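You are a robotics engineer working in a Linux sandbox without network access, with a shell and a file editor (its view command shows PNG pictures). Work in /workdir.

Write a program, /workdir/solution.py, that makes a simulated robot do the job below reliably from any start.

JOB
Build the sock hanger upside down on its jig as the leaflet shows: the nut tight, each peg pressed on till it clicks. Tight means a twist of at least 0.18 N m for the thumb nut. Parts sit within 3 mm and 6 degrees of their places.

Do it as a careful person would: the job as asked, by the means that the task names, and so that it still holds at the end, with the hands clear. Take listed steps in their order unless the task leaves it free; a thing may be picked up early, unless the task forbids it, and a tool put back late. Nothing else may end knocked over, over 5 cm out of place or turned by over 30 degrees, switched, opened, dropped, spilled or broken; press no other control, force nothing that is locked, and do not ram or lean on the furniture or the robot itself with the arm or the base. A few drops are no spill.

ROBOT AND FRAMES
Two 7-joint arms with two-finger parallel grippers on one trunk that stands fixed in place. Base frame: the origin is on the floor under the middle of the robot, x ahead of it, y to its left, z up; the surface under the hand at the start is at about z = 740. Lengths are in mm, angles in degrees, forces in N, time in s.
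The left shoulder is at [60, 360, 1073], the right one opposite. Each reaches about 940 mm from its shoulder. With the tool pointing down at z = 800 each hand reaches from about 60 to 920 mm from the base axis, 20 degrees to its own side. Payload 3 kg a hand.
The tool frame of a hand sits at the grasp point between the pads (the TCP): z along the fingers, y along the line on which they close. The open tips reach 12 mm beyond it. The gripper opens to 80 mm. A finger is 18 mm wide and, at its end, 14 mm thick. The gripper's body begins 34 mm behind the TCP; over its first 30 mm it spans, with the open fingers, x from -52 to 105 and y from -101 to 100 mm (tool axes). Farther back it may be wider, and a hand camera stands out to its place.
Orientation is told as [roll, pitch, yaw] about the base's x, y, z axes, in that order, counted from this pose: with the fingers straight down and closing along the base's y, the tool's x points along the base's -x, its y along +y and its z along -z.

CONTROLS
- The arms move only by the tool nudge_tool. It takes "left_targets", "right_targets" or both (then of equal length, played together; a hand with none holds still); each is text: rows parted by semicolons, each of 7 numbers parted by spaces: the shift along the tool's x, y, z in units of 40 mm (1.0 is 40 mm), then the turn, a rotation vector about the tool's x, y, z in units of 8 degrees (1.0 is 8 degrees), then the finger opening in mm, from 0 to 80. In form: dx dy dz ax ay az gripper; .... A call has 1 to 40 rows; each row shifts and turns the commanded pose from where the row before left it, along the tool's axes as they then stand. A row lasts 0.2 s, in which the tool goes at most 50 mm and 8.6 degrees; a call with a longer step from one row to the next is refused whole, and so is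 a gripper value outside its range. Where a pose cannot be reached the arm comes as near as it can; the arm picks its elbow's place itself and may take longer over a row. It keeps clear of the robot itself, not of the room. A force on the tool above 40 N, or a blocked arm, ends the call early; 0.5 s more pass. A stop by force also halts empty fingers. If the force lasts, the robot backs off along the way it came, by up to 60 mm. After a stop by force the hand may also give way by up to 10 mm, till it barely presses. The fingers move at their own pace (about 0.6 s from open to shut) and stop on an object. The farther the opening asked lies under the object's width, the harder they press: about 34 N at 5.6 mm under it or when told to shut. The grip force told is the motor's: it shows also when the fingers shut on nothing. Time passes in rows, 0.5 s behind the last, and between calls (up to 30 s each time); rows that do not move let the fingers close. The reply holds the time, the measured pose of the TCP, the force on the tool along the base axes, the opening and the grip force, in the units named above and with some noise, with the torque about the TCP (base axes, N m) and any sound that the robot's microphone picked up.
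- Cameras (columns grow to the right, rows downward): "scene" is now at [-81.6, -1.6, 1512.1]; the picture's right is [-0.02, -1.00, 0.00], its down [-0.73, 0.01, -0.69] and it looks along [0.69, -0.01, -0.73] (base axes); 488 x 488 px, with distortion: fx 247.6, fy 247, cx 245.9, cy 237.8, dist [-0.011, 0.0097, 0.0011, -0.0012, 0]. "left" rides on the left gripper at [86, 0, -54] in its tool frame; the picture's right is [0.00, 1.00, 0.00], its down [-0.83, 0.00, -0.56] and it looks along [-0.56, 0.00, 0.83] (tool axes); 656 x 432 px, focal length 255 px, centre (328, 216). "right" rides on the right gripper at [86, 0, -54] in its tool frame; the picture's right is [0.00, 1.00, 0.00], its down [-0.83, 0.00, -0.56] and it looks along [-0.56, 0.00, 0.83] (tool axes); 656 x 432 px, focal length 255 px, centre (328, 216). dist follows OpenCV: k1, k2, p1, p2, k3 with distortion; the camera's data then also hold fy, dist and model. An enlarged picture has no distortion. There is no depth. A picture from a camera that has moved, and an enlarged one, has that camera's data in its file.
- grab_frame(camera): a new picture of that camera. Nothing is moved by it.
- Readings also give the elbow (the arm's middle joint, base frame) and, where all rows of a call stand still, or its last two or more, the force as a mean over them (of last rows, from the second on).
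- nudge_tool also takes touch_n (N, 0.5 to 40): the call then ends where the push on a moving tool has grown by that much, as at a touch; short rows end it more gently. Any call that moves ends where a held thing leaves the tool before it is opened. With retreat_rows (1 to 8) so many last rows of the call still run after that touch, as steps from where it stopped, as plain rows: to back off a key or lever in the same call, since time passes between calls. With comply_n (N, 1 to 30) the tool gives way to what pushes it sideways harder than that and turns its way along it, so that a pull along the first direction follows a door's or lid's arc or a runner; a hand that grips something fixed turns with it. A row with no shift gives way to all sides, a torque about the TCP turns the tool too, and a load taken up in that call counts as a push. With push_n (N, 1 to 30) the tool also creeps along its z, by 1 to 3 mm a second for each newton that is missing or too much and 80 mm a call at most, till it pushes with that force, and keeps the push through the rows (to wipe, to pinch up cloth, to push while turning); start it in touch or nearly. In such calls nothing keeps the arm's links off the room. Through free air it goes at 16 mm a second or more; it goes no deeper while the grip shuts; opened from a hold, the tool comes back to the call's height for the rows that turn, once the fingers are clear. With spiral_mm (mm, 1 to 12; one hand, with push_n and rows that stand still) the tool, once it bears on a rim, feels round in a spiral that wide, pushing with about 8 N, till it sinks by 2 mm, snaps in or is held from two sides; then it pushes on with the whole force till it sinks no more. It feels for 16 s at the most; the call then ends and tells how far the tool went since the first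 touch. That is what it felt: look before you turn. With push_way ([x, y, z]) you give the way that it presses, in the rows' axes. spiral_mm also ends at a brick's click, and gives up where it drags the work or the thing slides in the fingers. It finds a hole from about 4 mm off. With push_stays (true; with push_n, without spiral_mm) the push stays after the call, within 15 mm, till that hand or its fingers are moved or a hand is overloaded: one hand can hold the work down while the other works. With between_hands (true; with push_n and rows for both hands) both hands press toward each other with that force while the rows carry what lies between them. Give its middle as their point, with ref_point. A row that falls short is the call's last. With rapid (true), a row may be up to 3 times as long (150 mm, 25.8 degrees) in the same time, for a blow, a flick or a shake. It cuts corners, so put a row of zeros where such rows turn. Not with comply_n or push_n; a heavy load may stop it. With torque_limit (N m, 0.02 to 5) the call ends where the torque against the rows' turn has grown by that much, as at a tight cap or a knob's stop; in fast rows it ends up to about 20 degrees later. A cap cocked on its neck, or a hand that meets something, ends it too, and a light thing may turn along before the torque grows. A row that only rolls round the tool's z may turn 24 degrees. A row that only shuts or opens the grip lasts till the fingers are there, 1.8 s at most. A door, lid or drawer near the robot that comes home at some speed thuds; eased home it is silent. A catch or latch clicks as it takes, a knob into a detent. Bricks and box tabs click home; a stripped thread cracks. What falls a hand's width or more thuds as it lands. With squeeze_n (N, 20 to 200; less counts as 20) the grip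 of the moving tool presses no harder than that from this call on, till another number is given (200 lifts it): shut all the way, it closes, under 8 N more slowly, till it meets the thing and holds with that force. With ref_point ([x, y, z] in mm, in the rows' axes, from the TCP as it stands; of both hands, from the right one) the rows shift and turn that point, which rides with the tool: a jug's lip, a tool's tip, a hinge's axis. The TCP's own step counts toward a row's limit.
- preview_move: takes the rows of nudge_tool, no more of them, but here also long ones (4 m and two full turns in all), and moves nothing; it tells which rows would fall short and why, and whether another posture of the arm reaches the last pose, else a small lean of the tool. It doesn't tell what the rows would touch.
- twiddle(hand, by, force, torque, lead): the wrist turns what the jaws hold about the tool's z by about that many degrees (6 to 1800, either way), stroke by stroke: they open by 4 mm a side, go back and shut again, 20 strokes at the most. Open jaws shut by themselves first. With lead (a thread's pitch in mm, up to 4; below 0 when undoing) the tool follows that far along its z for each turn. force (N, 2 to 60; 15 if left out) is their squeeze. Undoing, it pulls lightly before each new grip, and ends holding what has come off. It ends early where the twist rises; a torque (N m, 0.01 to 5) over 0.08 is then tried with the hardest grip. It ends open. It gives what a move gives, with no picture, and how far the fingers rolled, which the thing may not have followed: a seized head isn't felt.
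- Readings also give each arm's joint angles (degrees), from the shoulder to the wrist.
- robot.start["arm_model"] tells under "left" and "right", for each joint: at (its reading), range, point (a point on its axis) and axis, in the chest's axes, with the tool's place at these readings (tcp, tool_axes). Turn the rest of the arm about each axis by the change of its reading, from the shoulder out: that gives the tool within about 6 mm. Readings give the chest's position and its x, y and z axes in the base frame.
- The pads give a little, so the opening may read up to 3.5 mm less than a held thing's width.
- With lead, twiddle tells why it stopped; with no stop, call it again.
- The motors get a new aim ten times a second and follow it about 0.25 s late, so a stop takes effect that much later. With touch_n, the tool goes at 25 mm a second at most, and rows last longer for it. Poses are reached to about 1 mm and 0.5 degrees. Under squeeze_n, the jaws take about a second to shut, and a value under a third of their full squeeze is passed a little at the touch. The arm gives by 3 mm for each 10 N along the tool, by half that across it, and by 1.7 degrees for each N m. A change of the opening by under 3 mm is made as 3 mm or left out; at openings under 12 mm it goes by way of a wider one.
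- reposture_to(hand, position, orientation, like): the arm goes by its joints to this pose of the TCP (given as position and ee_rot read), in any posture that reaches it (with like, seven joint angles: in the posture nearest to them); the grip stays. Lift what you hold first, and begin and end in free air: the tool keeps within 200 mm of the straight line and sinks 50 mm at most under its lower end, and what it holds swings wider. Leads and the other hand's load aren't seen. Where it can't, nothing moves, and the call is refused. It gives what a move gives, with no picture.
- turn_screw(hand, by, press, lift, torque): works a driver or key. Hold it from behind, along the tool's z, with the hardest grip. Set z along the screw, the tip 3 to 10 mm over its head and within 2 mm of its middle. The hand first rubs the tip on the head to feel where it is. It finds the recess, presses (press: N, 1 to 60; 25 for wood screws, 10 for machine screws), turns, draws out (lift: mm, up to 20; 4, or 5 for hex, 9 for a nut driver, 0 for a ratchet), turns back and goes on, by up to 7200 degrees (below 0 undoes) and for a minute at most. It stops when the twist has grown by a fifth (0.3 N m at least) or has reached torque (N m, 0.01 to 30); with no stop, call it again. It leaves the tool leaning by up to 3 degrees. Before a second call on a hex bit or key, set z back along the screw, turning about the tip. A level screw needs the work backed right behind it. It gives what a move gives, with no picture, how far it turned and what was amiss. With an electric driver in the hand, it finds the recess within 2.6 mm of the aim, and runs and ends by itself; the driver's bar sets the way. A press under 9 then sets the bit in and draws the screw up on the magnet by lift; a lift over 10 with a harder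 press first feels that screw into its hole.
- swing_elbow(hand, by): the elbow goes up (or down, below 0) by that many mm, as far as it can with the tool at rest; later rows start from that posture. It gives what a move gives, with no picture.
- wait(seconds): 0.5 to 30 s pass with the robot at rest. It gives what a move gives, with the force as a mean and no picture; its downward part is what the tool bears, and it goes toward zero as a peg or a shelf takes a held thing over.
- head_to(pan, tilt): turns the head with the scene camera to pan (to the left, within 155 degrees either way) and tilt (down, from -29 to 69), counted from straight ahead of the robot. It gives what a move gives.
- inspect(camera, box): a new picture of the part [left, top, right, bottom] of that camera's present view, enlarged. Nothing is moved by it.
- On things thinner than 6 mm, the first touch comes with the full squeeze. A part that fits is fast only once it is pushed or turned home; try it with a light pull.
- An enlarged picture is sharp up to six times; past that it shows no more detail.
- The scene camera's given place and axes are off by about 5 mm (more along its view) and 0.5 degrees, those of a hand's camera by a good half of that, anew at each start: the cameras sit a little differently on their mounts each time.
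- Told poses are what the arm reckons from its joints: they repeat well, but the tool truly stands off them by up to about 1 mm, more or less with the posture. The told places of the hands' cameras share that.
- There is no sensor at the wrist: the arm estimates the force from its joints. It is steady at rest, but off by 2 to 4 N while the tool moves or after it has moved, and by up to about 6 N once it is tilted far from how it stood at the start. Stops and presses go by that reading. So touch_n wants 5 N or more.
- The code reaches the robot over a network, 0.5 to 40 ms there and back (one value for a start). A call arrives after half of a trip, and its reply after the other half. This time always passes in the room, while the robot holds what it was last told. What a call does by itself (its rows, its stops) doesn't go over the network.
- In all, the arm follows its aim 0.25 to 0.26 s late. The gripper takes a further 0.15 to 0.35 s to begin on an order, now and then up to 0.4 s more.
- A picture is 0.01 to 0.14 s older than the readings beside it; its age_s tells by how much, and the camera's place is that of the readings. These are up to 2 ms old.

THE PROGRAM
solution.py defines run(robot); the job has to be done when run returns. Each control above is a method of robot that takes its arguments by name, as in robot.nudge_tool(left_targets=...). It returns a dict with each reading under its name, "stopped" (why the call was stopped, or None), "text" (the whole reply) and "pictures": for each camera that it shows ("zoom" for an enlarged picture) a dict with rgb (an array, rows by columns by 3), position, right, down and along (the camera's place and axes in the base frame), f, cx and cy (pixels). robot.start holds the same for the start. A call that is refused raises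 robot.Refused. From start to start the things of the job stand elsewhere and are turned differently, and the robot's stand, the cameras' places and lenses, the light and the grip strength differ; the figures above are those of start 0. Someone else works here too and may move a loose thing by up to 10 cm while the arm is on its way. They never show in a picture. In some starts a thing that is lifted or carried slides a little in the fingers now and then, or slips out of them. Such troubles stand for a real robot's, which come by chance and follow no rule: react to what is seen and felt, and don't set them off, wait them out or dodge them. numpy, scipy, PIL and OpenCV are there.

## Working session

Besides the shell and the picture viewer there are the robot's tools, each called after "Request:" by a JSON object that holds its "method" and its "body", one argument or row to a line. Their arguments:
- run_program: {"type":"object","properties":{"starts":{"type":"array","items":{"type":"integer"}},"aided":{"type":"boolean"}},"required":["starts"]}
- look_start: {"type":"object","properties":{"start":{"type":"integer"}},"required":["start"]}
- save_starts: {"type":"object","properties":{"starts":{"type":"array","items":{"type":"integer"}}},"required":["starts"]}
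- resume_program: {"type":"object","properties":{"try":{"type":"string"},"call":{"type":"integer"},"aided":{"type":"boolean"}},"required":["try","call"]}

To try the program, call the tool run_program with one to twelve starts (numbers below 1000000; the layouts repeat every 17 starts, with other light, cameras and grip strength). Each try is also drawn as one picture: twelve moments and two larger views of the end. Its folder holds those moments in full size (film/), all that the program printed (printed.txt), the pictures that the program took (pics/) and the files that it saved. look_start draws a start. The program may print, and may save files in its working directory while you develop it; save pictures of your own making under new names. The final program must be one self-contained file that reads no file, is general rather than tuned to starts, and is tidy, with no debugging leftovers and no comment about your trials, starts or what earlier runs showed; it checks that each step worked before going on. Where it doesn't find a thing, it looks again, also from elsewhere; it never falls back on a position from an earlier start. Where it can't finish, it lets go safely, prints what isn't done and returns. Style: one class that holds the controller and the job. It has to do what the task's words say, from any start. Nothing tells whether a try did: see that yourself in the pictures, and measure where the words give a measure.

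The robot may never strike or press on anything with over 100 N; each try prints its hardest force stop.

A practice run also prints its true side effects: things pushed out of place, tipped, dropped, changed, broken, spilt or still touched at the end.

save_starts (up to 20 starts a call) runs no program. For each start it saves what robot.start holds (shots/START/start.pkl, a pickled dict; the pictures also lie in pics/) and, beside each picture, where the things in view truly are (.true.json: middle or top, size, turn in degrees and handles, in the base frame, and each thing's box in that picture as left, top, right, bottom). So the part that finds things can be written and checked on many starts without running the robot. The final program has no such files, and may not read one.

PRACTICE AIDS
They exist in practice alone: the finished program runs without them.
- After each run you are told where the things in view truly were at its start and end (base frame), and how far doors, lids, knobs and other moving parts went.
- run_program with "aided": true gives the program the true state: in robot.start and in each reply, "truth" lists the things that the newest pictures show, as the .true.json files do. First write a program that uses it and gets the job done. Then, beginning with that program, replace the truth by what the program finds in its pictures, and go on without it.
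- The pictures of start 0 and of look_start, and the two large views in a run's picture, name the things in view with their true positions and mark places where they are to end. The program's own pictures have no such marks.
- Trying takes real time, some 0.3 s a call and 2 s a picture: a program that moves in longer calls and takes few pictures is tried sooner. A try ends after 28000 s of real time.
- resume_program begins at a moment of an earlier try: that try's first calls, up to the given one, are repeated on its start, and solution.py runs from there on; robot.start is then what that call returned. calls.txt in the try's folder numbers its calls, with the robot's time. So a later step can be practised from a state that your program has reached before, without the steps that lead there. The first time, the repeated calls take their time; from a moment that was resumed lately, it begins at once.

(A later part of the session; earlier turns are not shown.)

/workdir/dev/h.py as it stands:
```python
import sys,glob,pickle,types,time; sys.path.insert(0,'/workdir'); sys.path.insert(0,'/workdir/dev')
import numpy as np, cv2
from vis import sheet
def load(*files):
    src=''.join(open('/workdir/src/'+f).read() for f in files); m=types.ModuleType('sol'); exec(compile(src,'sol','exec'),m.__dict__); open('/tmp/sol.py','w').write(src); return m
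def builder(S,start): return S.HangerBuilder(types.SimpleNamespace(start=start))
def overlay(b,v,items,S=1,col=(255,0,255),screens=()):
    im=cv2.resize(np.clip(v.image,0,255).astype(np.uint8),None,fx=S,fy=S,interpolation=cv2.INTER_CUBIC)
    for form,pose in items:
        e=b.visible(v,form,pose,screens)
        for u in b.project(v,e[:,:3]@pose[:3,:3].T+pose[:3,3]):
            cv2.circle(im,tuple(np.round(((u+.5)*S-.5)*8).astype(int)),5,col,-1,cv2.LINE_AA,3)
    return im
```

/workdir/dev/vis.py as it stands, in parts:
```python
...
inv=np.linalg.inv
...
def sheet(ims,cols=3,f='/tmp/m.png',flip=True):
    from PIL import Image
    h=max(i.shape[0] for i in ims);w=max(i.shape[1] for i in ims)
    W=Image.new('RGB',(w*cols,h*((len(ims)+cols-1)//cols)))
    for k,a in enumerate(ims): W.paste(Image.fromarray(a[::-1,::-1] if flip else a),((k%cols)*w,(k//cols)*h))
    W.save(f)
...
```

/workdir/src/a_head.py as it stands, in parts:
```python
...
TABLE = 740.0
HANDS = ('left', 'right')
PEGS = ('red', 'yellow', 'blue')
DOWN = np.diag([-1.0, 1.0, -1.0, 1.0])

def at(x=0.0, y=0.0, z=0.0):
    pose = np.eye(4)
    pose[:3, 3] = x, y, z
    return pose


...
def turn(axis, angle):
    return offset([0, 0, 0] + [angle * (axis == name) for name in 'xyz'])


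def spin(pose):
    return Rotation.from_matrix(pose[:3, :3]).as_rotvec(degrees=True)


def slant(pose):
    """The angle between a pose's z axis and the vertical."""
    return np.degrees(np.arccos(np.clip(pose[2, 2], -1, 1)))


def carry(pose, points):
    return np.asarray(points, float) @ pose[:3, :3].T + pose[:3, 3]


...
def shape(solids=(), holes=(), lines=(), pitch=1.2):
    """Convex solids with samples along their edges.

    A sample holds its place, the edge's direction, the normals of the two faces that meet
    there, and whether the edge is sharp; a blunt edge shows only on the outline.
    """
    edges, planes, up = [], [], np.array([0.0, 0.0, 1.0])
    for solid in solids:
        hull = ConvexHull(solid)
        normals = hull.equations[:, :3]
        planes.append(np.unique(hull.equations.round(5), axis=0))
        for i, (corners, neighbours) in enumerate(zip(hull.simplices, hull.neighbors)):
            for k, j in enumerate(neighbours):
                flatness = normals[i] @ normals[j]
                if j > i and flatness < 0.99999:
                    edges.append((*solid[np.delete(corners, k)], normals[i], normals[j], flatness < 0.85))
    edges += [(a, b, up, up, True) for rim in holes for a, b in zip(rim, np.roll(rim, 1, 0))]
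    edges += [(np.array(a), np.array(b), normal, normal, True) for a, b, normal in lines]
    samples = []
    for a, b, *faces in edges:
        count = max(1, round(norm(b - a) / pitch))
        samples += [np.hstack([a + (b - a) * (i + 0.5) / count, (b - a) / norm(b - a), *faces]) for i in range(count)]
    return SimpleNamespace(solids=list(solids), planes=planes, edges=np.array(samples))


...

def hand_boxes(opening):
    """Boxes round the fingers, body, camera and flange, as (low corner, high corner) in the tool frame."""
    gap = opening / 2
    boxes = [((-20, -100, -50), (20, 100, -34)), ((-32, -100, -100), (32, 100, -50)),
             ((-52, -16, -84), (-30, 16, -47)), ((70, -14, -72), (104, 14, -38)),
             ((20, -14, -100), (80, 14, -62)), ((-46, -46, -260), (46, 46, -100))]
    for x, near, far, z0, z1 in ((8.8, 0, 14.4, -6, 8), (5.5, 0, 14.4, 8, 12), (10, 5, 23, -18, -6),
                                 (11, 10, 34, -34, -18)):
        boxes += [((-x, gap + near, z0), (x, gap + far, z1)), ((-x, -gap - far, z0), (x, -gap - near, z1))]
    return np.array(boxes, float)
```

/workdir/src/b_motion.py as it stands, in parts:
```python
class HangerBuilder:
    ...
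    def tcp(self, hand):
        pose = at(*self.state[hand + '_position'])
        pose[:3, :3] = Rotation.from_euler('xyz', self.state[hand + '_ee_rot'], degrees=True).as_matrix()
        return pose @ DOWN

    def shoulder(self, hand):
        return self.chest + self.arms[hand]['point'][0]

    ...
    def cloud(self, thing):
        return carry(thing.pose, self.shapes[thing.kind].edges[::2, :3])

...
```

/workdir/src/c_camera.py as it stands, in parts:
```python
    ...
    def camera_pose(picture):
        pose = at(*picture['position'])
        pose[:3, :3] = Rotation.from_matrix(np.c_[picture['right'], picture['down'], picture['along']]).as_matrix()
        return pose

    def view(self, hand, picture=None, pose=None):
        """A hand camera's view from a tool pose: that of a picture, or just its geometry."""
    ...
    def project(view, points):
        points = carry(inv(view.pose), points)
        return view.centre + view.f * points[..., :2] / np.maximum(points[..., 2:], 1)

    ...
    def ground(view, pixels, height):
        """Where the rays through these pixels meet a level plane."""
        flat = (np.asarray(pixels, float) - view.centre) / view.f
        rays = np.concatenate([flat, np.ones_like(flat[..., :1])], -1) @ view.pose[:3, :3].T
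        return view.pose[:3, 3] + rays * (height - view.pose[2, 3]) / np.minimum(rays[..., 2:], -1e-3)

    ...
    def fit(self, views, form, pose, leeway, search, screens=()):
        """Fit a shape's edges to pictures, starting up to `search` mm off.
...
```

View /tmp/m.png

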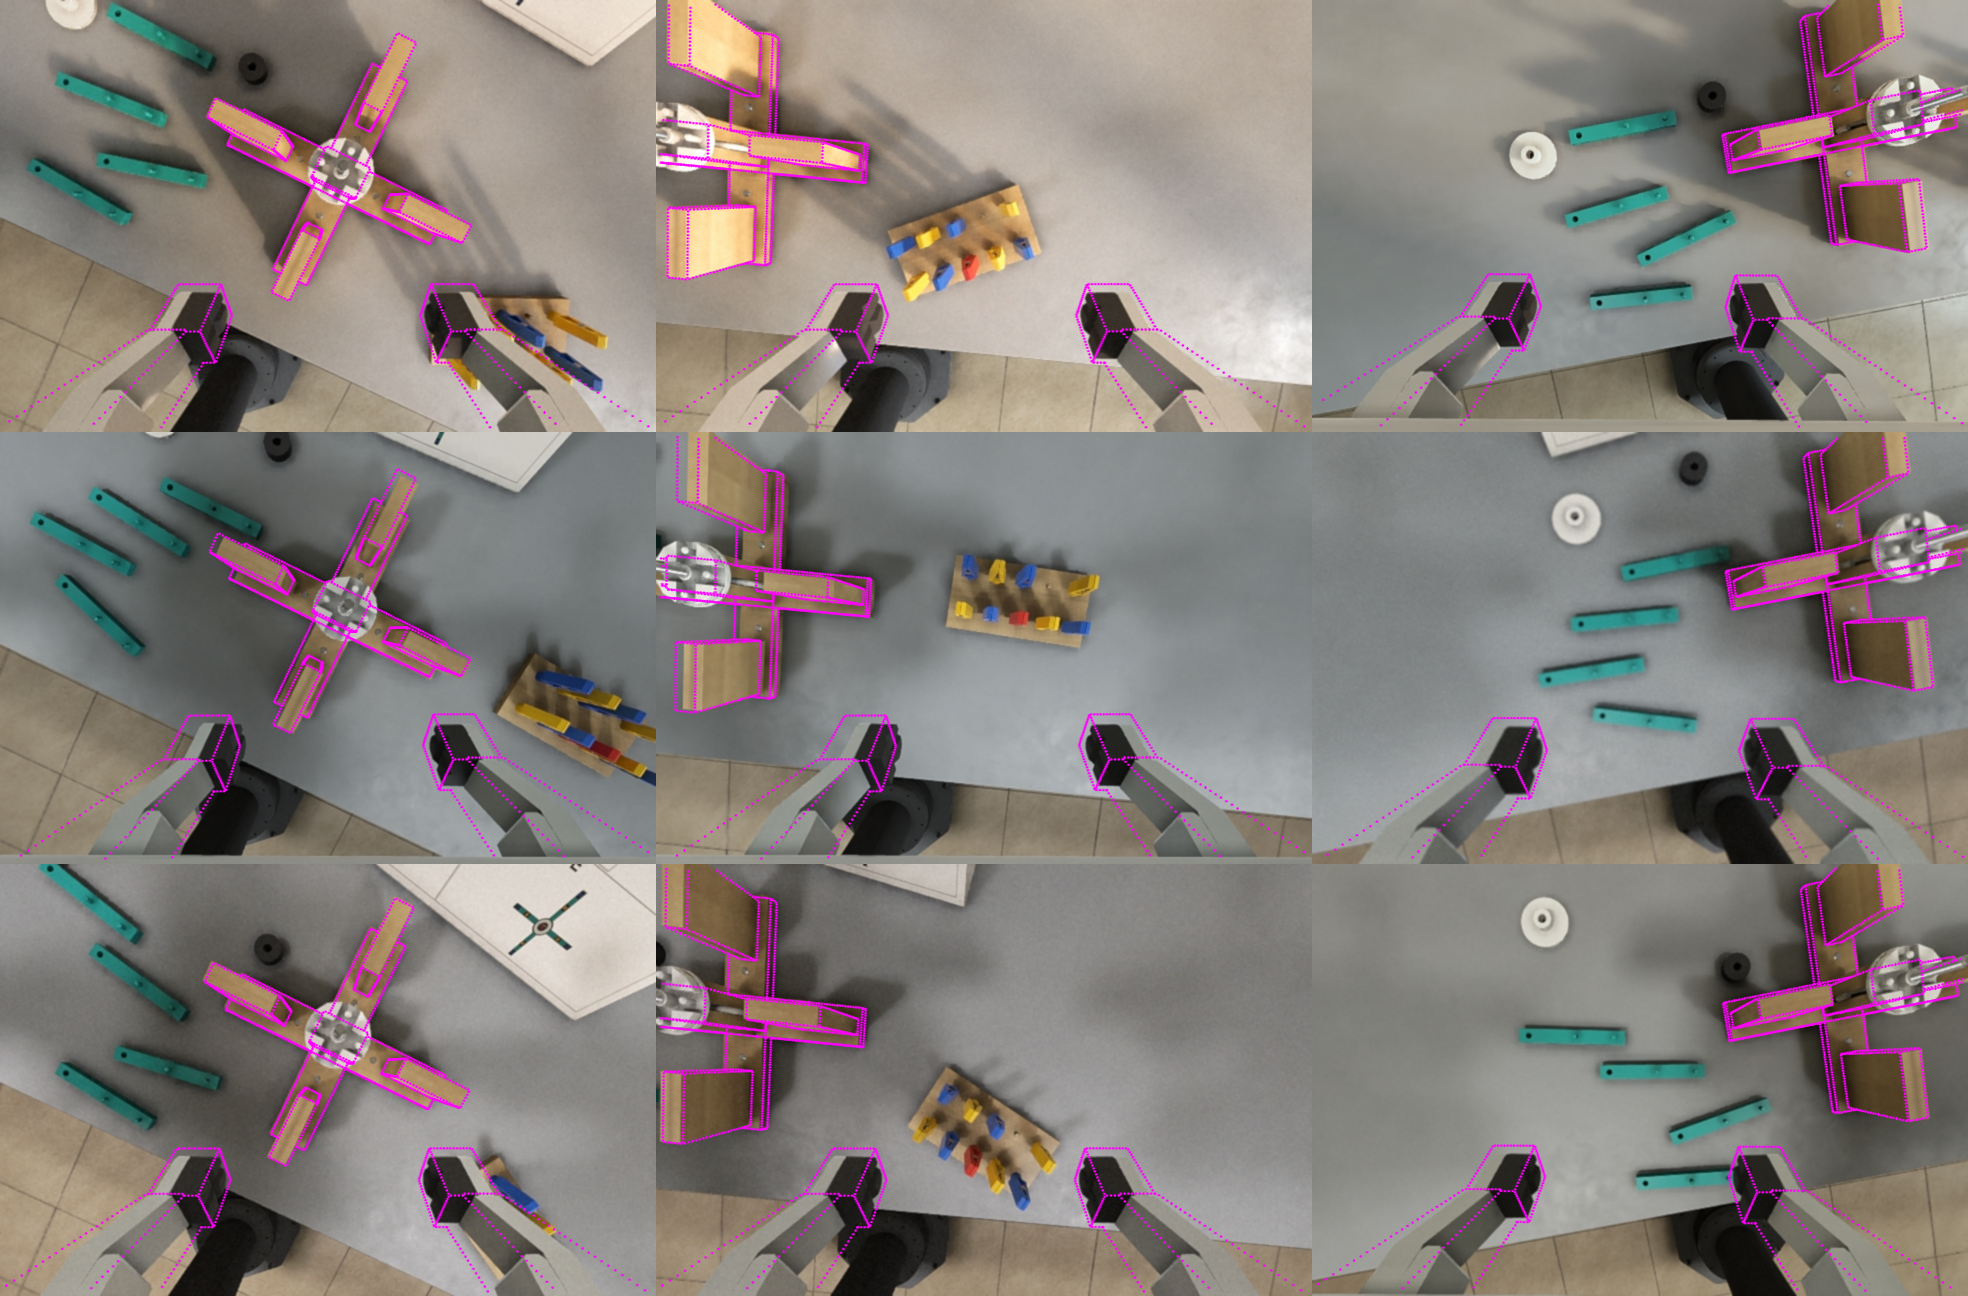

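```bash
cd /workdir/src; python3 - <<'EOF'
s=open('a_head.py').read()
s=s.replace('''def hand_boxes(opening):''','''def resting_poses(kind):
    """How a thing can lie on a level top, each with the turn after which it looks the same."""
    if kind in PEGS:
        return [(np.eye(4), 180), (at(z=6.5) @ turn('x', 90), 360), (at(z=10.25) @ turn('y', 96), 360)]
    return {
        'jig': [(np.eye(4), 90)],
        'board': [(np.eye(4), 180)],
        'arm': [(np.eye(4), 360), (at(z=8) @ turn('x', 90), 360), (at(z=8) @ turn('x', -90), 360)],
        'disc': [(np.eye(4), 1), (at(z=12) @ turn('x', 180), 1)],
        'nut': [(np.eye(4), 1), (at(z=14.6) @ turn('x', 90), 180)],
    }[kind]


def hand_boxes(opening):''')
s=s.replace('''DOWN = np.diag''','''COLOURS = {'jig': 'wood', 'board': 'wood', 'hub': 'white', 'arm': 'teal', 'disc': 'white', 'nut': 'black',
           'red': 'red', 'yellow': 'yellow', 'blue': 'blue'}
FLAT = (4, 4, 0.2, 0.2, 0.2, 6)
FREE = (4, 4, 4, 6, 6, 6)
DOWN = np.diag''')
s=s.replace('''    return SimpleNamespace(solids=list(solids), planes=planes, edges=np.array(samples))''','''    samples = np.array(samples)
    return SimpleNamespace(solids=list(solids), planes=planes, edges=samples, middle=samples[:, :3].mean(0))''')
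open('a_head.py','w').write(s)
EOF
cat > d_find.py <<'EOF'
    # ---- finding things

    def silhouette(self, view, things, grow=0, corner=(0, 0), size=None):
        """The pixels that these (shape, pose) pairs cover, in the picture or in a window of it."""
        canvas = np.zeros((view.size if size is None else size)[::-1], np.uint8)
        for form, pose in things:
            for solid in form.solids:
                pixels = (self.project(view, carry(pose, solid)) - corner).clip(-3000, 3000)
                cv2.fillConvexPoly(canvas, cv2.convexHull(np.int32(pixels.round())), 1)
        return cv2.dilate(canvas, np.ones((2 * grow + 1,) * 2, np.uint8)) > 0

    def placed(self, things):
        return [(self.shapes[thing.kind], thing.pose) for thing in things]

    @staticmethod
    def colour_masks(view):
        """The pixels of each colour, with the grey table as the measure of the light."""
        pixels = view.image[::4, ::4].reshape(-1, 3)
        saturation = np.ptp(pixels, axis=1) / (pixels.max(1) + 1)
        grey = np.median(pixels[saturation <= min(0.25, np.median(saturation))], axis=0)
        hue, sat, value = cv2.split(cv2.cvtColor(view.image / grey, cv2.COLOR_RGB2HSV))
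        around = cv2.medianBlur(np.uint8(value[::4, ::4].clip(0, 2.5) * 100), 35)
        level = value * 100 / np.maximum(cv2.resize(around, value.shape[::-1]), 1)
        lit = value > 0.25
        return {
            'teal': (hue > 150) & (hue < 200) & (sat > 0.35) & lit,
            'blue': (hue > 205) & (hue < 255) & (sat > 0.36) & lit,
            'red': ((hue < 14) | (hue > 340)) & (sat > 0.5) & lit,
            'yellow': (hue > 37) & (hue < 68) & (sat > 0.8 - 0.02 * (hue - 37).clip(0, 12)) & lit,
            'wood': (hue > 18) & (hue < 48) & (sat > 0.24) & (sat < 0.75),
            'white': (level > 1.17) & (sat < 0.2),
            'black': (level < 0.55) & (value < 0.5) & (sat < 0.35),
        }

    def supports(self, view, pixel):
        """The heights of the tops that a thing seen at this pixel may lie on."""
        heights = [TABLE]
        for thing in self.loose + self.built:
            if thing.kind in ('board', 'jig'):
                top = self.cloud(thing)[:, 2].max()
                x, y, _ = abs(carry(inv(thing.pose), self.ground(view, pixel, top + 15)))
                if thing.kind == 'board' and x < 82 and y < 44:
                    heights = [top + 0.3]
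                elif thing.kind == 'jig' and max(x, y) < 130 and min(x, y) < 40:
                    heights.append(top + 8)
        return heights

    def lay_over(self, view, kind, weights, pixel, rest, period, height):
        """The pose, lying in a given way near a pixel, whose silhouette gathers the most weight."""
        form = self.shapes[kind]
        middle = carry(rest, form.middle)
        spot = self.ground(view, pixel, height + middle[2])
        span = norm(form.edges[:, :3] - form.middle, axis=1).max()
        half = int(1.4 * span * view.f / (view.pose[2, 3] - spot[2])) + 4
        corner = np.int32(pixel) - half
        window = cv2.getRectSubPix(weights, (3 * half, 3 * half), tuple(corner + half - 0.5))
        best = (-np.inf, None)
        for yaw in np.arange(0, period, np.clip(250 / span, 4, 12)):
            pose = at(*spot) @ turn('z', yaw) @ at(*-middle) @ rest
            stamp = self.silhouette(view, [(form, pose)], corner=corner, size=(2 * half, 2 * half))
            _, score, _, place = cv2.minMaxLoc(cv2.matchTemplate(window, np.float32(stamp), cv2.TM_CCORR))
            if score > best[0]:
                best = score, at(*self.ground(view, pixel + place - half / 2, spot[2]) - spot) @ pose
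        return best

    def explain(self, view, kind, blob, weights, screens):
        """The pose in which a thing of this kind best explains a blob, and how well it does."""
        form, pixel = self.shapes[kind], np.argwhere(blob).mean(0)[::-1]
        heights = [TABLE] if kind in ('jig', 'board') else self.supports(view, pixel)
        guesses = [self.lay_over(view, kind, weights, pixel, *rest, height)
                   for rest in resting_poses(kind) for height in heights]
        bar = 0.7 * max(score for score, _ in guesses)
        poses = [pose for score, pose in guesses if score >= bar]
        if kind in ('arm', *PEGS):
            poses += [at(*middle) @ turn('z', 180) @ at(*-middle) @ pose
                      for pose in poses for middle in [carry(pose, form.middle)] if kind == 'arm' or slant(pose) > 45]
        best = (0.0, None)
        for pose in poses:
            pose, share, _ = self.fit_lying([view], kind, pose, 6, screens)
            cover = self.silhouette(view, [(form, pose)])
            near = blob & self.silhouette(view, [(form, pose)], grow=8)
            overlap = (cover & blob).sum() / max(1, (cover & (weights != 0) | near).sum())
            gain = weights[cover].sum() / max(1, max(score for score, _ in guesses))
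            if share * overlap * min(gain, 1) > best[0] and (cover & blob).sum() > 0.4 * cover.sum():
                best = share * overlap * min(gain, 1), pose
        return best

    def fit_lying(self, views, kind, pose, search, screens=()):
        """Fit a thing that stays on its level top, whichever of its sides it lies on."""
        leeway = np.where(abs(pose[2, :3]) > 0.8, FLAT[2], FLAT[0]), np.where(abs(pose[2, :3]) > 0.8, FLAT[5], FLAT[3])
        return self.fit(views, self.shapes[kind], pose, np.concatenate(leeway), search, screens)

    def detect(self, view, kind, masks, taken):
        """All things of a kind that the view shows, apart from those already taken."""
        colour = COLOURS[kind]
        screens = view.fingers + self.placed(taken)
        hidden = self.silhouette(view, screens, grow=3)
        own = masks[colour].copy()
        if colour in ('white', 'black', 'wood'):
            own &= ~self.silhouette(view, view.fingers + self.placed(self.built), grow=3)
        else:
            own &= ~self.silhouette(view, self.placed(thing for thing in taken if thing.kind == kind), grow=4)
        hidden |= np.any([masks[other] for other in ('teal', *PEGS)], axis=0)
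        weights = np.float32(np.where(own, 1, np.where(hidden, 0, -1)))
        weights[[0, -1]] = weights[:, [0, -1]] = 0
        own = cv2.morphologyEx(np.uint8(own), cv2.MORPH_OPEN, np.ones((3, 3), np.uint8))
        count, labels = cv2.connectedComponents(cv2.dilate(own, np.ones((13, 13) if colour == 'wood' else (3, 3), np.uint8)))
        found = []
        for label in range(1, count):
            blob = (labels == label) & (own > 0)
            for _ in range(3):
                spot = self.ground(view, np.argwhere(blob).mean(0)[::-1], TABLE)
                usual = self.silhouette(view, [(self.shapes[kind], at(*spot))]).sum()
                reach = min(norm((spot - self.shoulder(hand))[:2]) for hand in HANDS)
                oblique = norm((spot - view.pose[:3, 3])[:2]) > 0.85 * (view.pose[2, 3] - TABLE)
                if oblique or reach > 960 or not 0.3 * usual < blob.sum() < (8 if kind in PEGS else 3) * usual:
                    break
                quality, pose = self.explain(view, kind, blob, weights, screens)
                if quality < 0.25:
                    break
                found.append(SimpleNamespace(kind=kind, pose=pose, quality=quality))
                cover = self.silhouette(view, self.placed(found[-1:]), grow=3)
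                blob, weights[cover] = blob & ~cover, 0
                if not blob.any():
                    break
        return found

EOF
cd ..; cat > dev/t_find.py <<'EOF'
from h import *
S=load('a_head.py','b_motion.py','c_camera.py','d_find.py'); ims=[]
NS=types.SimpleNamespace
name={'arm':'hanger arm','disc':'clamp disc','nut':'thumb nut','red':'red hanger peg','yellow':'yellow hanger peg','blue':'blue hanger peg','board':'peg board','jig':'hanger hub'}
for s in sys.argv[1:]:
    D=pickle.load(open(f'/workdir/runs/015_start{s}/log.pkl','rb')); b=builder(S,D['start'])
    for L in D['log']:
        b.state=L['state']; h=L['hand']; b.mount[h]=L['mount']; v=b.view(h,L['pic']); t0=time.time()
        M=b.colour_masks(v); b.loose=[]; out=[]
        for k in ['jig','board','arm','disc','nut','red','yellow','blue']:
            if k=='jig' and b.built: continue
            f=b.detect(v,k,M,b.built)
            if k=='jig' and f: b.built=[f[0],NS(kind='hub',pose=f[0].pose@S.at(z=75.5))]
            else: b.loose+=f
            for p in f:
                T=[t for t in L['truth'] if t['name']==name[k]]
                t=min(T,key=lambda t:np.linalg.norm(t['centre'][:2]-p.pose[:2,3])) if T else dict(centre=[0,0],yaw=0)
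                per={'arm':360,'jig':90,'disc':1,'nut':1}.get(k,180); dy=(np.degrees(np.arctan2(p.pose[1,0],p.pose[0,0]))-t['yaw']+per/2)%per-per/2
                e=np.linalg.norm(p.pose[:2,3]-t['centre'][:2]); bad=e>3 or abs(dy)>8 or S.slant(p.pose)>10
                out.append('%s%s %.1f/%.0f/%.2f'%('!!' if bad else '',k[:2],e,dy,p.quality)+(' z%.0f s%.0f'%(p.pose[2,3],S.slant(p.pose)) if bad else ''))
        print(s,h[0],'%.1fs'%(time.time()-t0),'; '.join(out))
        im=overlay(b,v,b.placed(b.loose)); 
        pal=dict(teal=(0,200,200),blue=(0,0,255),red=(255,0,0),yellow=(255,255,0),wood=(140,90,20),white=(255,255,255),black=(0,0,0))
        mm=np.full_like(im,128)
        for c in ['wood','white','black','teal','blue','red','yellow']: mm[M[c]]=pal[c]
        ims.append(mm if '-' in s or len(sys.argv)>5 else im)
sheet(ims,flip=False)
EOF
cd dev; python3 t_find.py 1 2 5 6 7 9 10 14
```

```text
1 r 1.7s ji 0.3/0/0.46; ar 0.7/0/0.76; nu 0.8/0/0.82
1 r 1.7s bo 0.9/0/0.66; !!re 2.0/-61/0.38 z750 s0; !!ye 0.9/-56/0.30 z750 s0; !!ye 0.6/-87/0.42 z750 s0; !!ye 1.3/-14/0.43 z750 s0; !!bl 1.8/79/0.25 z750 s0; !!bl 3.0/-43/0.39 z750 s0; !!bl 1.8/-35/0.43 z750 s0
1 l 2.8s !!ar 0.2/-180/0.68 z740 s0; ar 1.1/1/0.88; ar 1.0/-0/0.80; ar 0.8/0/0.81; di 0.6/0/0.92; nu 0.2/0/0.92
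2 r 1.1s ji 0.2/-0/0.61; ar 0.5/-0/0.85; nu 0.9/0/0.76; !!nu 144.6/-0/0.33 z755 s90
2 r 1.4s bo 0.6/0/0.69; !!re 1.9/65/0.32 z750 s0; ye 0.1/8/0.72; !!bl 0.6/14/0.65 z750 s0; bl 0.8/7/0.77; !!bl 2.3/38/0.27 z750 s0
2 l 2.9s !!ar 2.1/-180/0.65 z740 s0; !!ar 1.1/180/0.78 z740 s0; !!ar 1.7/179/0.68 z740 s0; ar 1.9/-0/0.82; di 1.3/0/0.90; nu 0.8/-0/0.61
5 r 1.8s !!ji 4.6/-0/0.46 z740 s0; !!ar 6.3/-180/0.60 z740 s0; !!ar 7.8/-180/0.71 z740 s0; !!nu 7.2/-0/0.86 z740 s0
5 r 1.9s !!bo 4.7/-1/0.82 z740 s0; !!re 4.1/6/0.84 z750 s0; !!ye 4.4/-73/0.46 z750 s0; !!ye 3.6/31/0.45 z750 s0; !!ye 5.5/-22/0.61 z750 s0; !!ye 3.9/15/0.55 z750 s0; !!bl 6.7/-75/0.39 z750 s0; !!bl 4.7/-9/0.67 z750 s0; !!bl 3.9/68/0.29 z750 s0; !!bl 3.2/8/0.77 z750 s0
5 l 3.0s ar 0.6/0/0.60; ar 0.9/0/0.82; ar 0.3/0/0.79; ar 0.6/-0/0.59; !!di 93.4/-0/0.30 z752 s180; !!di 3.2/0/0.91 z752 s180; nu 1.4/0/0.79
6 r 4.4s ji 0.7/-0/0.45; !!bo 810.3/58/0.49 z740 s0; !!ar 1.5/180/0.74 z740 s0; !!ar 0.6/179/0.77 z740 s0; nu 0.7/0/0.77; !!re 0.7/19/0.58 z750 s0; !!ye 23.1/40/0.58 z761 s96; !!ye 8.6/42/0.36 z761 s96; !!bl 3.5/-39/0.40 z750 s0; !!bl 6.5/-45/0.38 z757 s90; !!bl 2.1/39/0.31 z750 s0
6 r 1.8s bo 1.0/0/0.88; !!re 0.8/16/0.75 z750 s0; !!ye 0.5/-11/0.48 z750 s0; !!ye 1.8/18/0.61 z750 s0; bl 0.8/-5/0.73; bl 0.9/-7/0.76; !!bl 1.4/17/0.67 z750 s0
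6 l 3.3s !!bo 594.7/-89/0.27 z740 s0; ar 1.6/0/0.74; !!ar 1.0/-180/0.68 z740 s0; !!ar 0.6/180/0.82 z740 s0; ar 1.1/-0/0.79; !!di 134.4/-0/0.29 z752 s180; di 1.5/0/0.90; nu 1.7/-0/0.81
7 r 1.8s !!ji 3.1/0/0.45 z740 s0; !!ar 5.8/180/0.77 z740 s0; !!ar 5.2/180/0.52 z740 s0; !!nu 4.4/0/0.75 z740 s0; !!nu 159.9/0/0.27 z838 s90
7 r 2.0s !!bo 3.5/-0/0.72 z740 s0; !!re 1.8/-18/0.57 z750 s0; ye 2.8/5/0.71; ye 1.5/-3/0.74; !!ye 1.7/-26/0.45 z750 s0; bl 1.8/-2/0.67; !!bl 52.3/70/0.58 z757 s90
7 l 3.3s !!ar 3.7/-180/0.57 z740 s0; !!ar 4.1/-0/0.73 z740 s0; !!ar 4.3/-1/0.77 z740 s0; !!ar 3.2/-0/0.68 z740 s0; !!di 5.0/0/0.88 z740 s0; !!nu 6.0/0/0.57 z740 s0
9 r 1.9s ji 1.4/-0/0.48; !!ar 2.4/179/0.62 z740 s0; !!ar 2.4/-180/0.62 z740 s0; nu 2.5/0/0.65
9 r 2.1s bo 1.0/-0/0.68; !!di 523.1/0/0.35 z752 s180; !!re 2.2/-55/0.42 z750 s0; !!ye 2.8/-67/0.34 z750 s0; !!ye 0.1/86/0.43 z750 s0; !!ye 1.6/-20/0.55 z750 s0; !!ye 1.1/-44/0.36 z750 s0; !!bl 2.7/73/0.28 z750 s0; !!bl 3.5/-48/0.28 z750 s0; !!bl 3.4/-42/0.37 z750 s0
9 l 3.3s ar 1.4/0/0.86; !!ar 1.3/180/0.77 z740 s0; !!ar 0.7/180/0.65 z740 s0; ar 1.7/0/0.74; di 0.8/-0/0.89; nu 0.4/-0/0.47
10 r 1.4s ji 1.2/0/0.45; !!ar 2.0/180/0.63 z740 s0; nu 1.7/0/0.57
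10 r 2.0s bo 1.3/0/0.72; re 0.7/4/0.83; !!ye 1.0/-67/0.42 z750 s0; !!ye 1.7/39/0.37 z750 s0; !!ye 2.3/-57/0.39 z750 s0; !!ye 1.4/10/0.63 z750 s0; !!bl 0.2/-78/0.43 z750 s0; bl 0.7/-4/0.66; !!bl 1.5/-86/0.37 z750 s0; bl 0.6/7/0.74
10 l 3.3s ar 1.3/-1/0.86; !!ar 0.9/180/0.77 z740 s0; !!ar 1.0/179/0.79 z740 s0; ar 0.8/-0/0.76; di 1.9/0/0.88; nu 1.2/0/0.44
14 r 1.7s ji 0.4/0/0.49; !!ar 1.1/-180/0.70 z740 s0; !!ar 0.5/180/0.73 z740 s0; !!nu 13.6/-0/0.91 z755 s90; !!nu 254.8/-0/0.26 z838 s90
14 r 1.8s bo 0.7/0/0.77; re 0.9/1/0.82; !!ye 1.4/21/0.60 z750 s0; !!ye 1.0/55/0.51 z750 s0; !!ye 1.9/16/0.43 z750 s0; !!bl 2.1/84/0.53 z750 s0; !!bl 1.9/85/0.42 z750 s0; !!bl 1.1/15/0.55 z750 s0; !!bl 1.2/50/0.53 z750 s0
14 l 3.3s !!ar 4.9/-0/0.69 z740 s0; !!ar 3.4/0/0.73 z740 s0; !!ar 3.2/-0/0.59 z740 s0; !!ar 4.1/-180/0.58 z740 s0; !!di 97.6/0/0.36 z752 s180; !!di 4.1/-0/0.92 z740 s0; !!nu 5.8/0/0.76 z740 s0
```

```bash
cd /workdir/dev; cat > t_cal.py <<'EOF'
from h import *
from scipy.optimize import least_squares
S=load('a_head.py','b_motion.py','c_camera.py','d_find.py'); inv=np.linalg.inv
for s in (1,2,5,6,7,9,10,14):
    D=pickle.load(open(f'/workdir/runs/015_start{s}/log.pkl','rb')); b=builder(S,D['start']); told=dict(b.mount)
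    for L in D['log']:
        b.state=L['state']; h=L['hand']; b.mount[h]=L['mount']; v=b.view(h,L['pic'])
        Mt=inv(b.tcp(h))@b.camera_pose(L['pic']); d=inv(told[h])@Mt
        J=S.at(775.2,-20.4,740)
        p,sh,n=b.fit([v],b.shapes['jig'],J,(5,5,5,1,1,1),8,v.fingers+[(b.shapes['hub'],J@S.at(z=75.5))])
        E=inv(v.pose)@J@inv(p)@v.pose   # camera correction
        ex=inv(v.pose)[:3,:3]@(J[:3,3]-p[:3,3])
        print(s,h[0],'told drift',d[:3,3].round(1),S.spin(d).round(2),'f %.1f c %.1f %.1f'%(L['pic']['f'],L['pic']['cx'],L['pic']['cy']),'jig err in cam',ex.round(1),'rot',S.spin(E).round(2),'%.2f'%sh)
EOF
python3 t_cal.py
```

```text
1 r told drift [ 0.2  0.1 -0.2] [-0.18 -0.14  0.01] f 254.8 c 328.0 216.0 jig err in cam [0.3 0.2 0.7] rot [-0.07  0.04  0.02] 0.88
1 r told drift [ 0.4  0.4 -0.3] [-0.21 -0.13 -0.05] f 254.8 c 328.0 216.0 jig err in cam [1.  0.6 0.1] rot [-0.17  0.42  0.05] 0.79
1 l told drift [-0.7 -1.3 -0.9] [-0.16 -0.07 -0.01] f 254.8 c 328.0 216.0 jig err in cam [-0.5  0.3  0.9] rot [ 0.02 -0.42  0.14] 0.79
2 r told drift [0.2 0.3 0.2] [ 0.14 -0.02  0.  ] f 254.8 c 328.0 216.0 jig err in cam [ 0.4 -0.2  1. ] rot [-0.09  0.16 -0.06] 0.90
2 r told drift [ 0.3 -0.  -0. ] [ 0.05 -0.02 -0.09] f 254.8 c 328.0 216.0 jig err in cam [0.5 0.7 1.2] rot [-0.21  0.1  -0.12] 0.85
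2 l told drift [0.1 1.8 0.7] [ 0.07 -0.13 -0.06] f 254.8 c 328.0 216.0 jig err in cam [-1.6 -1.3  1. ] rot [ 0.28 -0.28 -0.09] 0.80
5 r told drift [ 0.  -0.1  0.2] [0.15 0.07 0.01] f 254.8 c 328.0 216.0 jig err in cam [-3.3 -2.5 -3.5] rot [ 0.05 -0.16 -0.44] 0.92
5 r told drift [-0.2 -0.6 -0.3] [ 0.15  0.05 -0.05] f 254.8 c 328.0 216.0 jig err in cam [-2.2 -0.   2.1] rot [-0.17  0.28 -0.49] 0.58
5 l told drift [0.4 3.1 1. ] [ 0.05 -0.07  0.06] f 254.8 c 328.0 216.0 jig err in cam [-0.7  0.2  0.9] rot [ 0.01 -0.11 -0.11] 0.67
6 r told drift [-0.3  0.1 -0.1] [ 0.12 -0.03 -0.03] f 254.8 c 328.0 216.0 jig err in cam [ 0.6 -0.7 -0. ] rot [ 0.2   0.15 -0.09] 0.90
6 r told drift [-0.   0.2 -0. ] [ 0.16 -0.05 -0.03] f 254.8 c 328.0 216.0 jig err in cam [ 1.3 -0.3 -0. ] rot [ 0.18  0.54 -0.06] 0.80
6 l told drift [-2.4  0.4  0.4] [ 0.02 -0.03  0.  ] f 254.8 c 328.0 216.0 jig err in cam [-0.3  0.9  1.2] rot [-0.21 -0.25  0.01] 0.79
7 r told drift [-0.2  0.4  0.2] [-0.2   0.13 -0.  ] f 254.8 c 328.0 216.0 jig err in cam [-2.4 -0.9 -3.6] rot [-0.18 -0.12  0.08] 0.91
7 r told drift [0.1 0.5 0.3] [-0.13  0.15  0.08] f 254.8 c 328.0 216.0 jig err in cam [ 0.1 -2.1  1.1] rot [-0.31  0.83  0.21] 0.64
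7 l told drift [-0.5 -1.1 -0.3] [-0.11  0.12 -0.01] f 254.8 c 328.0 216.0 jig err in cam [ 1.2 -2.7  2.1] rot [ 0.05 -0.97 -0.14] 0.53
9 r told drift [-0.2 -0.  -0.1] [-0.2  -0.03 -0.02] f 254.8 c 328.0 216.0 jig err in cam [1.3 1.1 1.2] rot [-0.24  0.18 -0.11] 0.91
9 r told drift [-0.3 -0.1 -0.1] [-0.2  -0.03  0.05] f 254.8 c 328.0 216.0 jig err in cam [1.4 0.9 1.8] rot [-0.24  0.35  0.02] 0.74
9 l told drift [ 1.7 -0.7  0.2] [-0.2   0.02 -0.06] f 254.8 c 328.0 216.0 jig err in cam [-1.1 -0.4  0.6] rot [-0.04 -0.32 -0.01] 0.72
10 r told drift [-0.2 -0.4  0.3] [-0.21 -0.12 -0.01] f 254.8 c 328.0 216.0 jig err in cam [-0.8 -0.4  0.5] rot [ 0.11 -0.14 -0.01] 0.86
10 r told drift [-0.   0.2  0.2] [-0.15 -0.07 -0.05] f 254.8 c 328.0 216.0 jig err in cam [-0.4 -0.4 -0.7] rot [ 0.07  0.05 -0.04] 0.63
10 l told drift [2.5 1.1 0.8] [-0.16 -0.05 -0.07] f 254.8 c 328.0 216.0 jig err in cam [ 0.3 -0.2 -0.3] rot [-0.16 -0.02 -0.15] 0.70
14 r told drift [ 0.4 -0.1  0.1] [-0.02  0.06  0.06] f 254.8 c 328.0 216.0 jig err in cam [0.4 0.4 0.4] rot [-0.14 -0.02 -0.  ] 0.94
14 r told drift [-0.2 -0.1  0. ] [-0.07  0.03 -0.03] f 254.8 c 328.0 216.0 jig err in cam [ 0.8  0.9 -0.2] rot [-0.21  0.25 -0.05] 0.82
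14 l told drift [-2.   0.5  0.1] [-0.07  0.1  -0.02] f 254.8 c 328.0 216.0 jig err in cam [ 2.1 -2.7  1. ] rot [-0.06 -0.84 -0.05] 0.58
```

```bash
cd /workdir/dev; ls ../runs/015_start5/pics | head -30; cat > t_cal2.py <<'EOF'
from h import *
import json
from PIL import Image
S=load('a_head.py','b_motion.py','c_camera.py','d_find.py'); inv=np.linalg.inv
N=S.at(86,0,-54); a=np.radians(34); N[:3,:3]=np.array([[0,1,0],[-np.cos(a),0,-np.sin(a)],[-np.sin(a),0,np.cos(a)]]).T
ims=[]
for s in (1,2,5,6,7,9,10,14):
    D=pickle.load(open(f'/workdir/runs/015_start{s}/log.pkl','rb')); b=builder(S,D['start']); told=dict(b.mount)
    Z=sorted(glob.glob(f'/workdir/runs/015_start{s}/pics/*zoom*.png'))
    for k,L in enumerate(D['log'][::2]):
        b.state=L['state']; h=L['hand']; b.mount[h]=L['mount']
        Mt=inv(b.tcp(h))@b.camera_pose(L['pic'])
        print(s,h[0],*['%s %s %s'%(n,M[:3,3].round(1),S.spin(inv(N)@M).round(2)) for n,M in(('start',told[h]),('told',Mt),('cal',L['mount']))])
        if (s,h) in[(5,'right'),(7,'right'),(14,'left')]:
            for z in Z[2*k:2*k+2]:
                j=json.load(open(z[:-3]+'json')); j['rgb']=np.array(Image.open(z).convert('RGB'))
                v=b.view(h,j); g=40; lines=[]
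                for side in(1,-1): lines+=[((8.8, side * (g + 9.6), -4.5), (8.8, side * (g + 9.6), 6), (1, 0, 0)),((8.8, side * (g + 2.5), 9.55), (8.8, side * (g + 8), 9.55), (1, 0, 0)),((-8.8, side * (g + 3), -5.7), (-8.8, side * (g + 8.5), -5.7), (0, 0, -1))]
                ims.append(overlay(b,v,[(S.shape(lines=lines,pitch=.3),b.tcp(h))]))
sheet(ims,flip=False)
EOF
python3 t_cal2.py
```

```text
000_left.json
000_left.png
000_right.json
000_right.png
000_scene.json
000_scene.png
006_zoom.json
006_zoom.png
007_zoom.json
007_zoom.png
008_right.json
008_right.png
011_right.json
011_right.png
019_zoom.json
019_zoom.png
020_zoom.json
020_zoom.png
021_left.json
021_left.png
1 r start [ 86.4  -0.1 -54.2] [-0.13  0.04  0.02] told [ 86.5   0.1 -54.4] [-0.3  -0.11  0.04] cal [ 86.7   0.7 -54.7] [-0.13  0.05  0.09]
1 l start [ 85.    0.3 -52.9] [-0.14  0.04  0.03] told [ 86.5  -0.4 -52.9] [-0.3  -0.02  0.02] cal [ 83.9   0.1 -51.8] [-0.12 -0.06 -0.16]
2 r start [ 86.5  -0.1 -54.1] [-0.29  0.    0.06] told [ 86.1   0.1 -54.2] [-0.15 -0.02  0.07] cal [ 84.9   0.9 -52.3] [-0.22 -0.04  0.05]
2 l start [ 87.5  -0.  -53.1] [-0.28  0.07  0.03] told [ 85.6   0.1 -53.5] [-0.22 -0.06 -0.03] cal [ 83.8   2.7 -55.6] [-0.34  0.01 -0.31]
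5 r start [ 86.2   0.1 -54.5] [-0.29 -0.04  0.03] told [ 86.2   0.1 -54.3] [-0.14  0.03  0.04] cal [ 87.2  -1.4 -54.8] [-0.29  0.03  0.31]
5 l start [ 87.5  -0.2 -52.9] [-0.22  0.03 -0.03] told [ 84.4   0.2 -53.7] [-0.17 -0.05  0.03] cal [ 84.2  -1.4 -50.8] [-0.15  0.01 -0.19]
6 r start [ 86.1   0.  -54.3] [-0.31  0.02  0.03] told [ 86.1  -0.3 -54.5] [-0.19 -0.01  0.  ] cal [ 86.3  -2.1 -50. ] [-0.24  0.05  0.18]
6 l start [ 86.2   1.2 -53.3] [-0.23  0.02  0.01] told [ 85.6  -1.2 -53.2] [-0.21 -0.01  0.01] cal [ 88.4   1.1 -55.5] [-0.24 -0.02 -0.2 ]
7 r start [ 86.6   0.1 -54.2] [-0.15 -0.11  0.09] told [ 86.1  -0.1 -54.2] [-0.35  0.02  0.09] cal [ 84.5   1.  -55.2] [-0.18  0.03  0.48]
7 l start [ 85.3   0.2 -53.2] [-0.15 -0.09  0.07] told [ 86.4  -0.3 -52.9] [-0.26  0.03  0.06] cal [ 84.9  -0.5 -53.9] [-0.14 -0.14 -0.02]
9 r start [ 86.2   0.  -54.3] [-0.13  0.    0.03] told [ 86.3  -0.2 -54.4] [-0.33 -0.03  0.01] cal [ 84.9   1.4 -52.5] [-0.1   0.03  0.03]
9 l start [ 85.9  -0.8 -53.5] [-0.14 -0.03  0.05] told [ 86.3   0.9 -52.9] [-0.35 -0.01 -0.  ] cal [ 86.4   1.3 -54.7] [-0.15 -0.08 -0.24]
10 r start [ 86.4  -0.1 -54.4] [-0.13  0.09 -0.05] told [ 86.6  -0.3 -53.9] [-0.34 -0.04 -0.06] cal [ 82.2   1.3 -51.2] [-0.09  0.05 -0.06]
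10 l start [ 86.8  -1.2 -53.2] [-0.13  0.03 -0.03] told [ 85.4   1.3 -53.2] [-0.29 -0.02 -0.11] cal [ 84.8  -1.7 -53.9] [-0.15  0.15  0.01]
14 r start [ 86.2  -0.1 -54.2] [-0.18 -0.02 -0.01] told [ 86.2   0.3 -54.1] [-0.2   0.04  0.05] cal [ 85.7   3.9 -56.8] [-0.23  0.09  0.03]
14 l start [ 86.2   0.9 -53.3] [-0.2  -0.04  0.06] told [ 85.8  -1.1 -53.6] [-0.28  0.06  0.03] cal [ 87.   -3.1 -56.1] [-0.22 -0.1   0.14]
```

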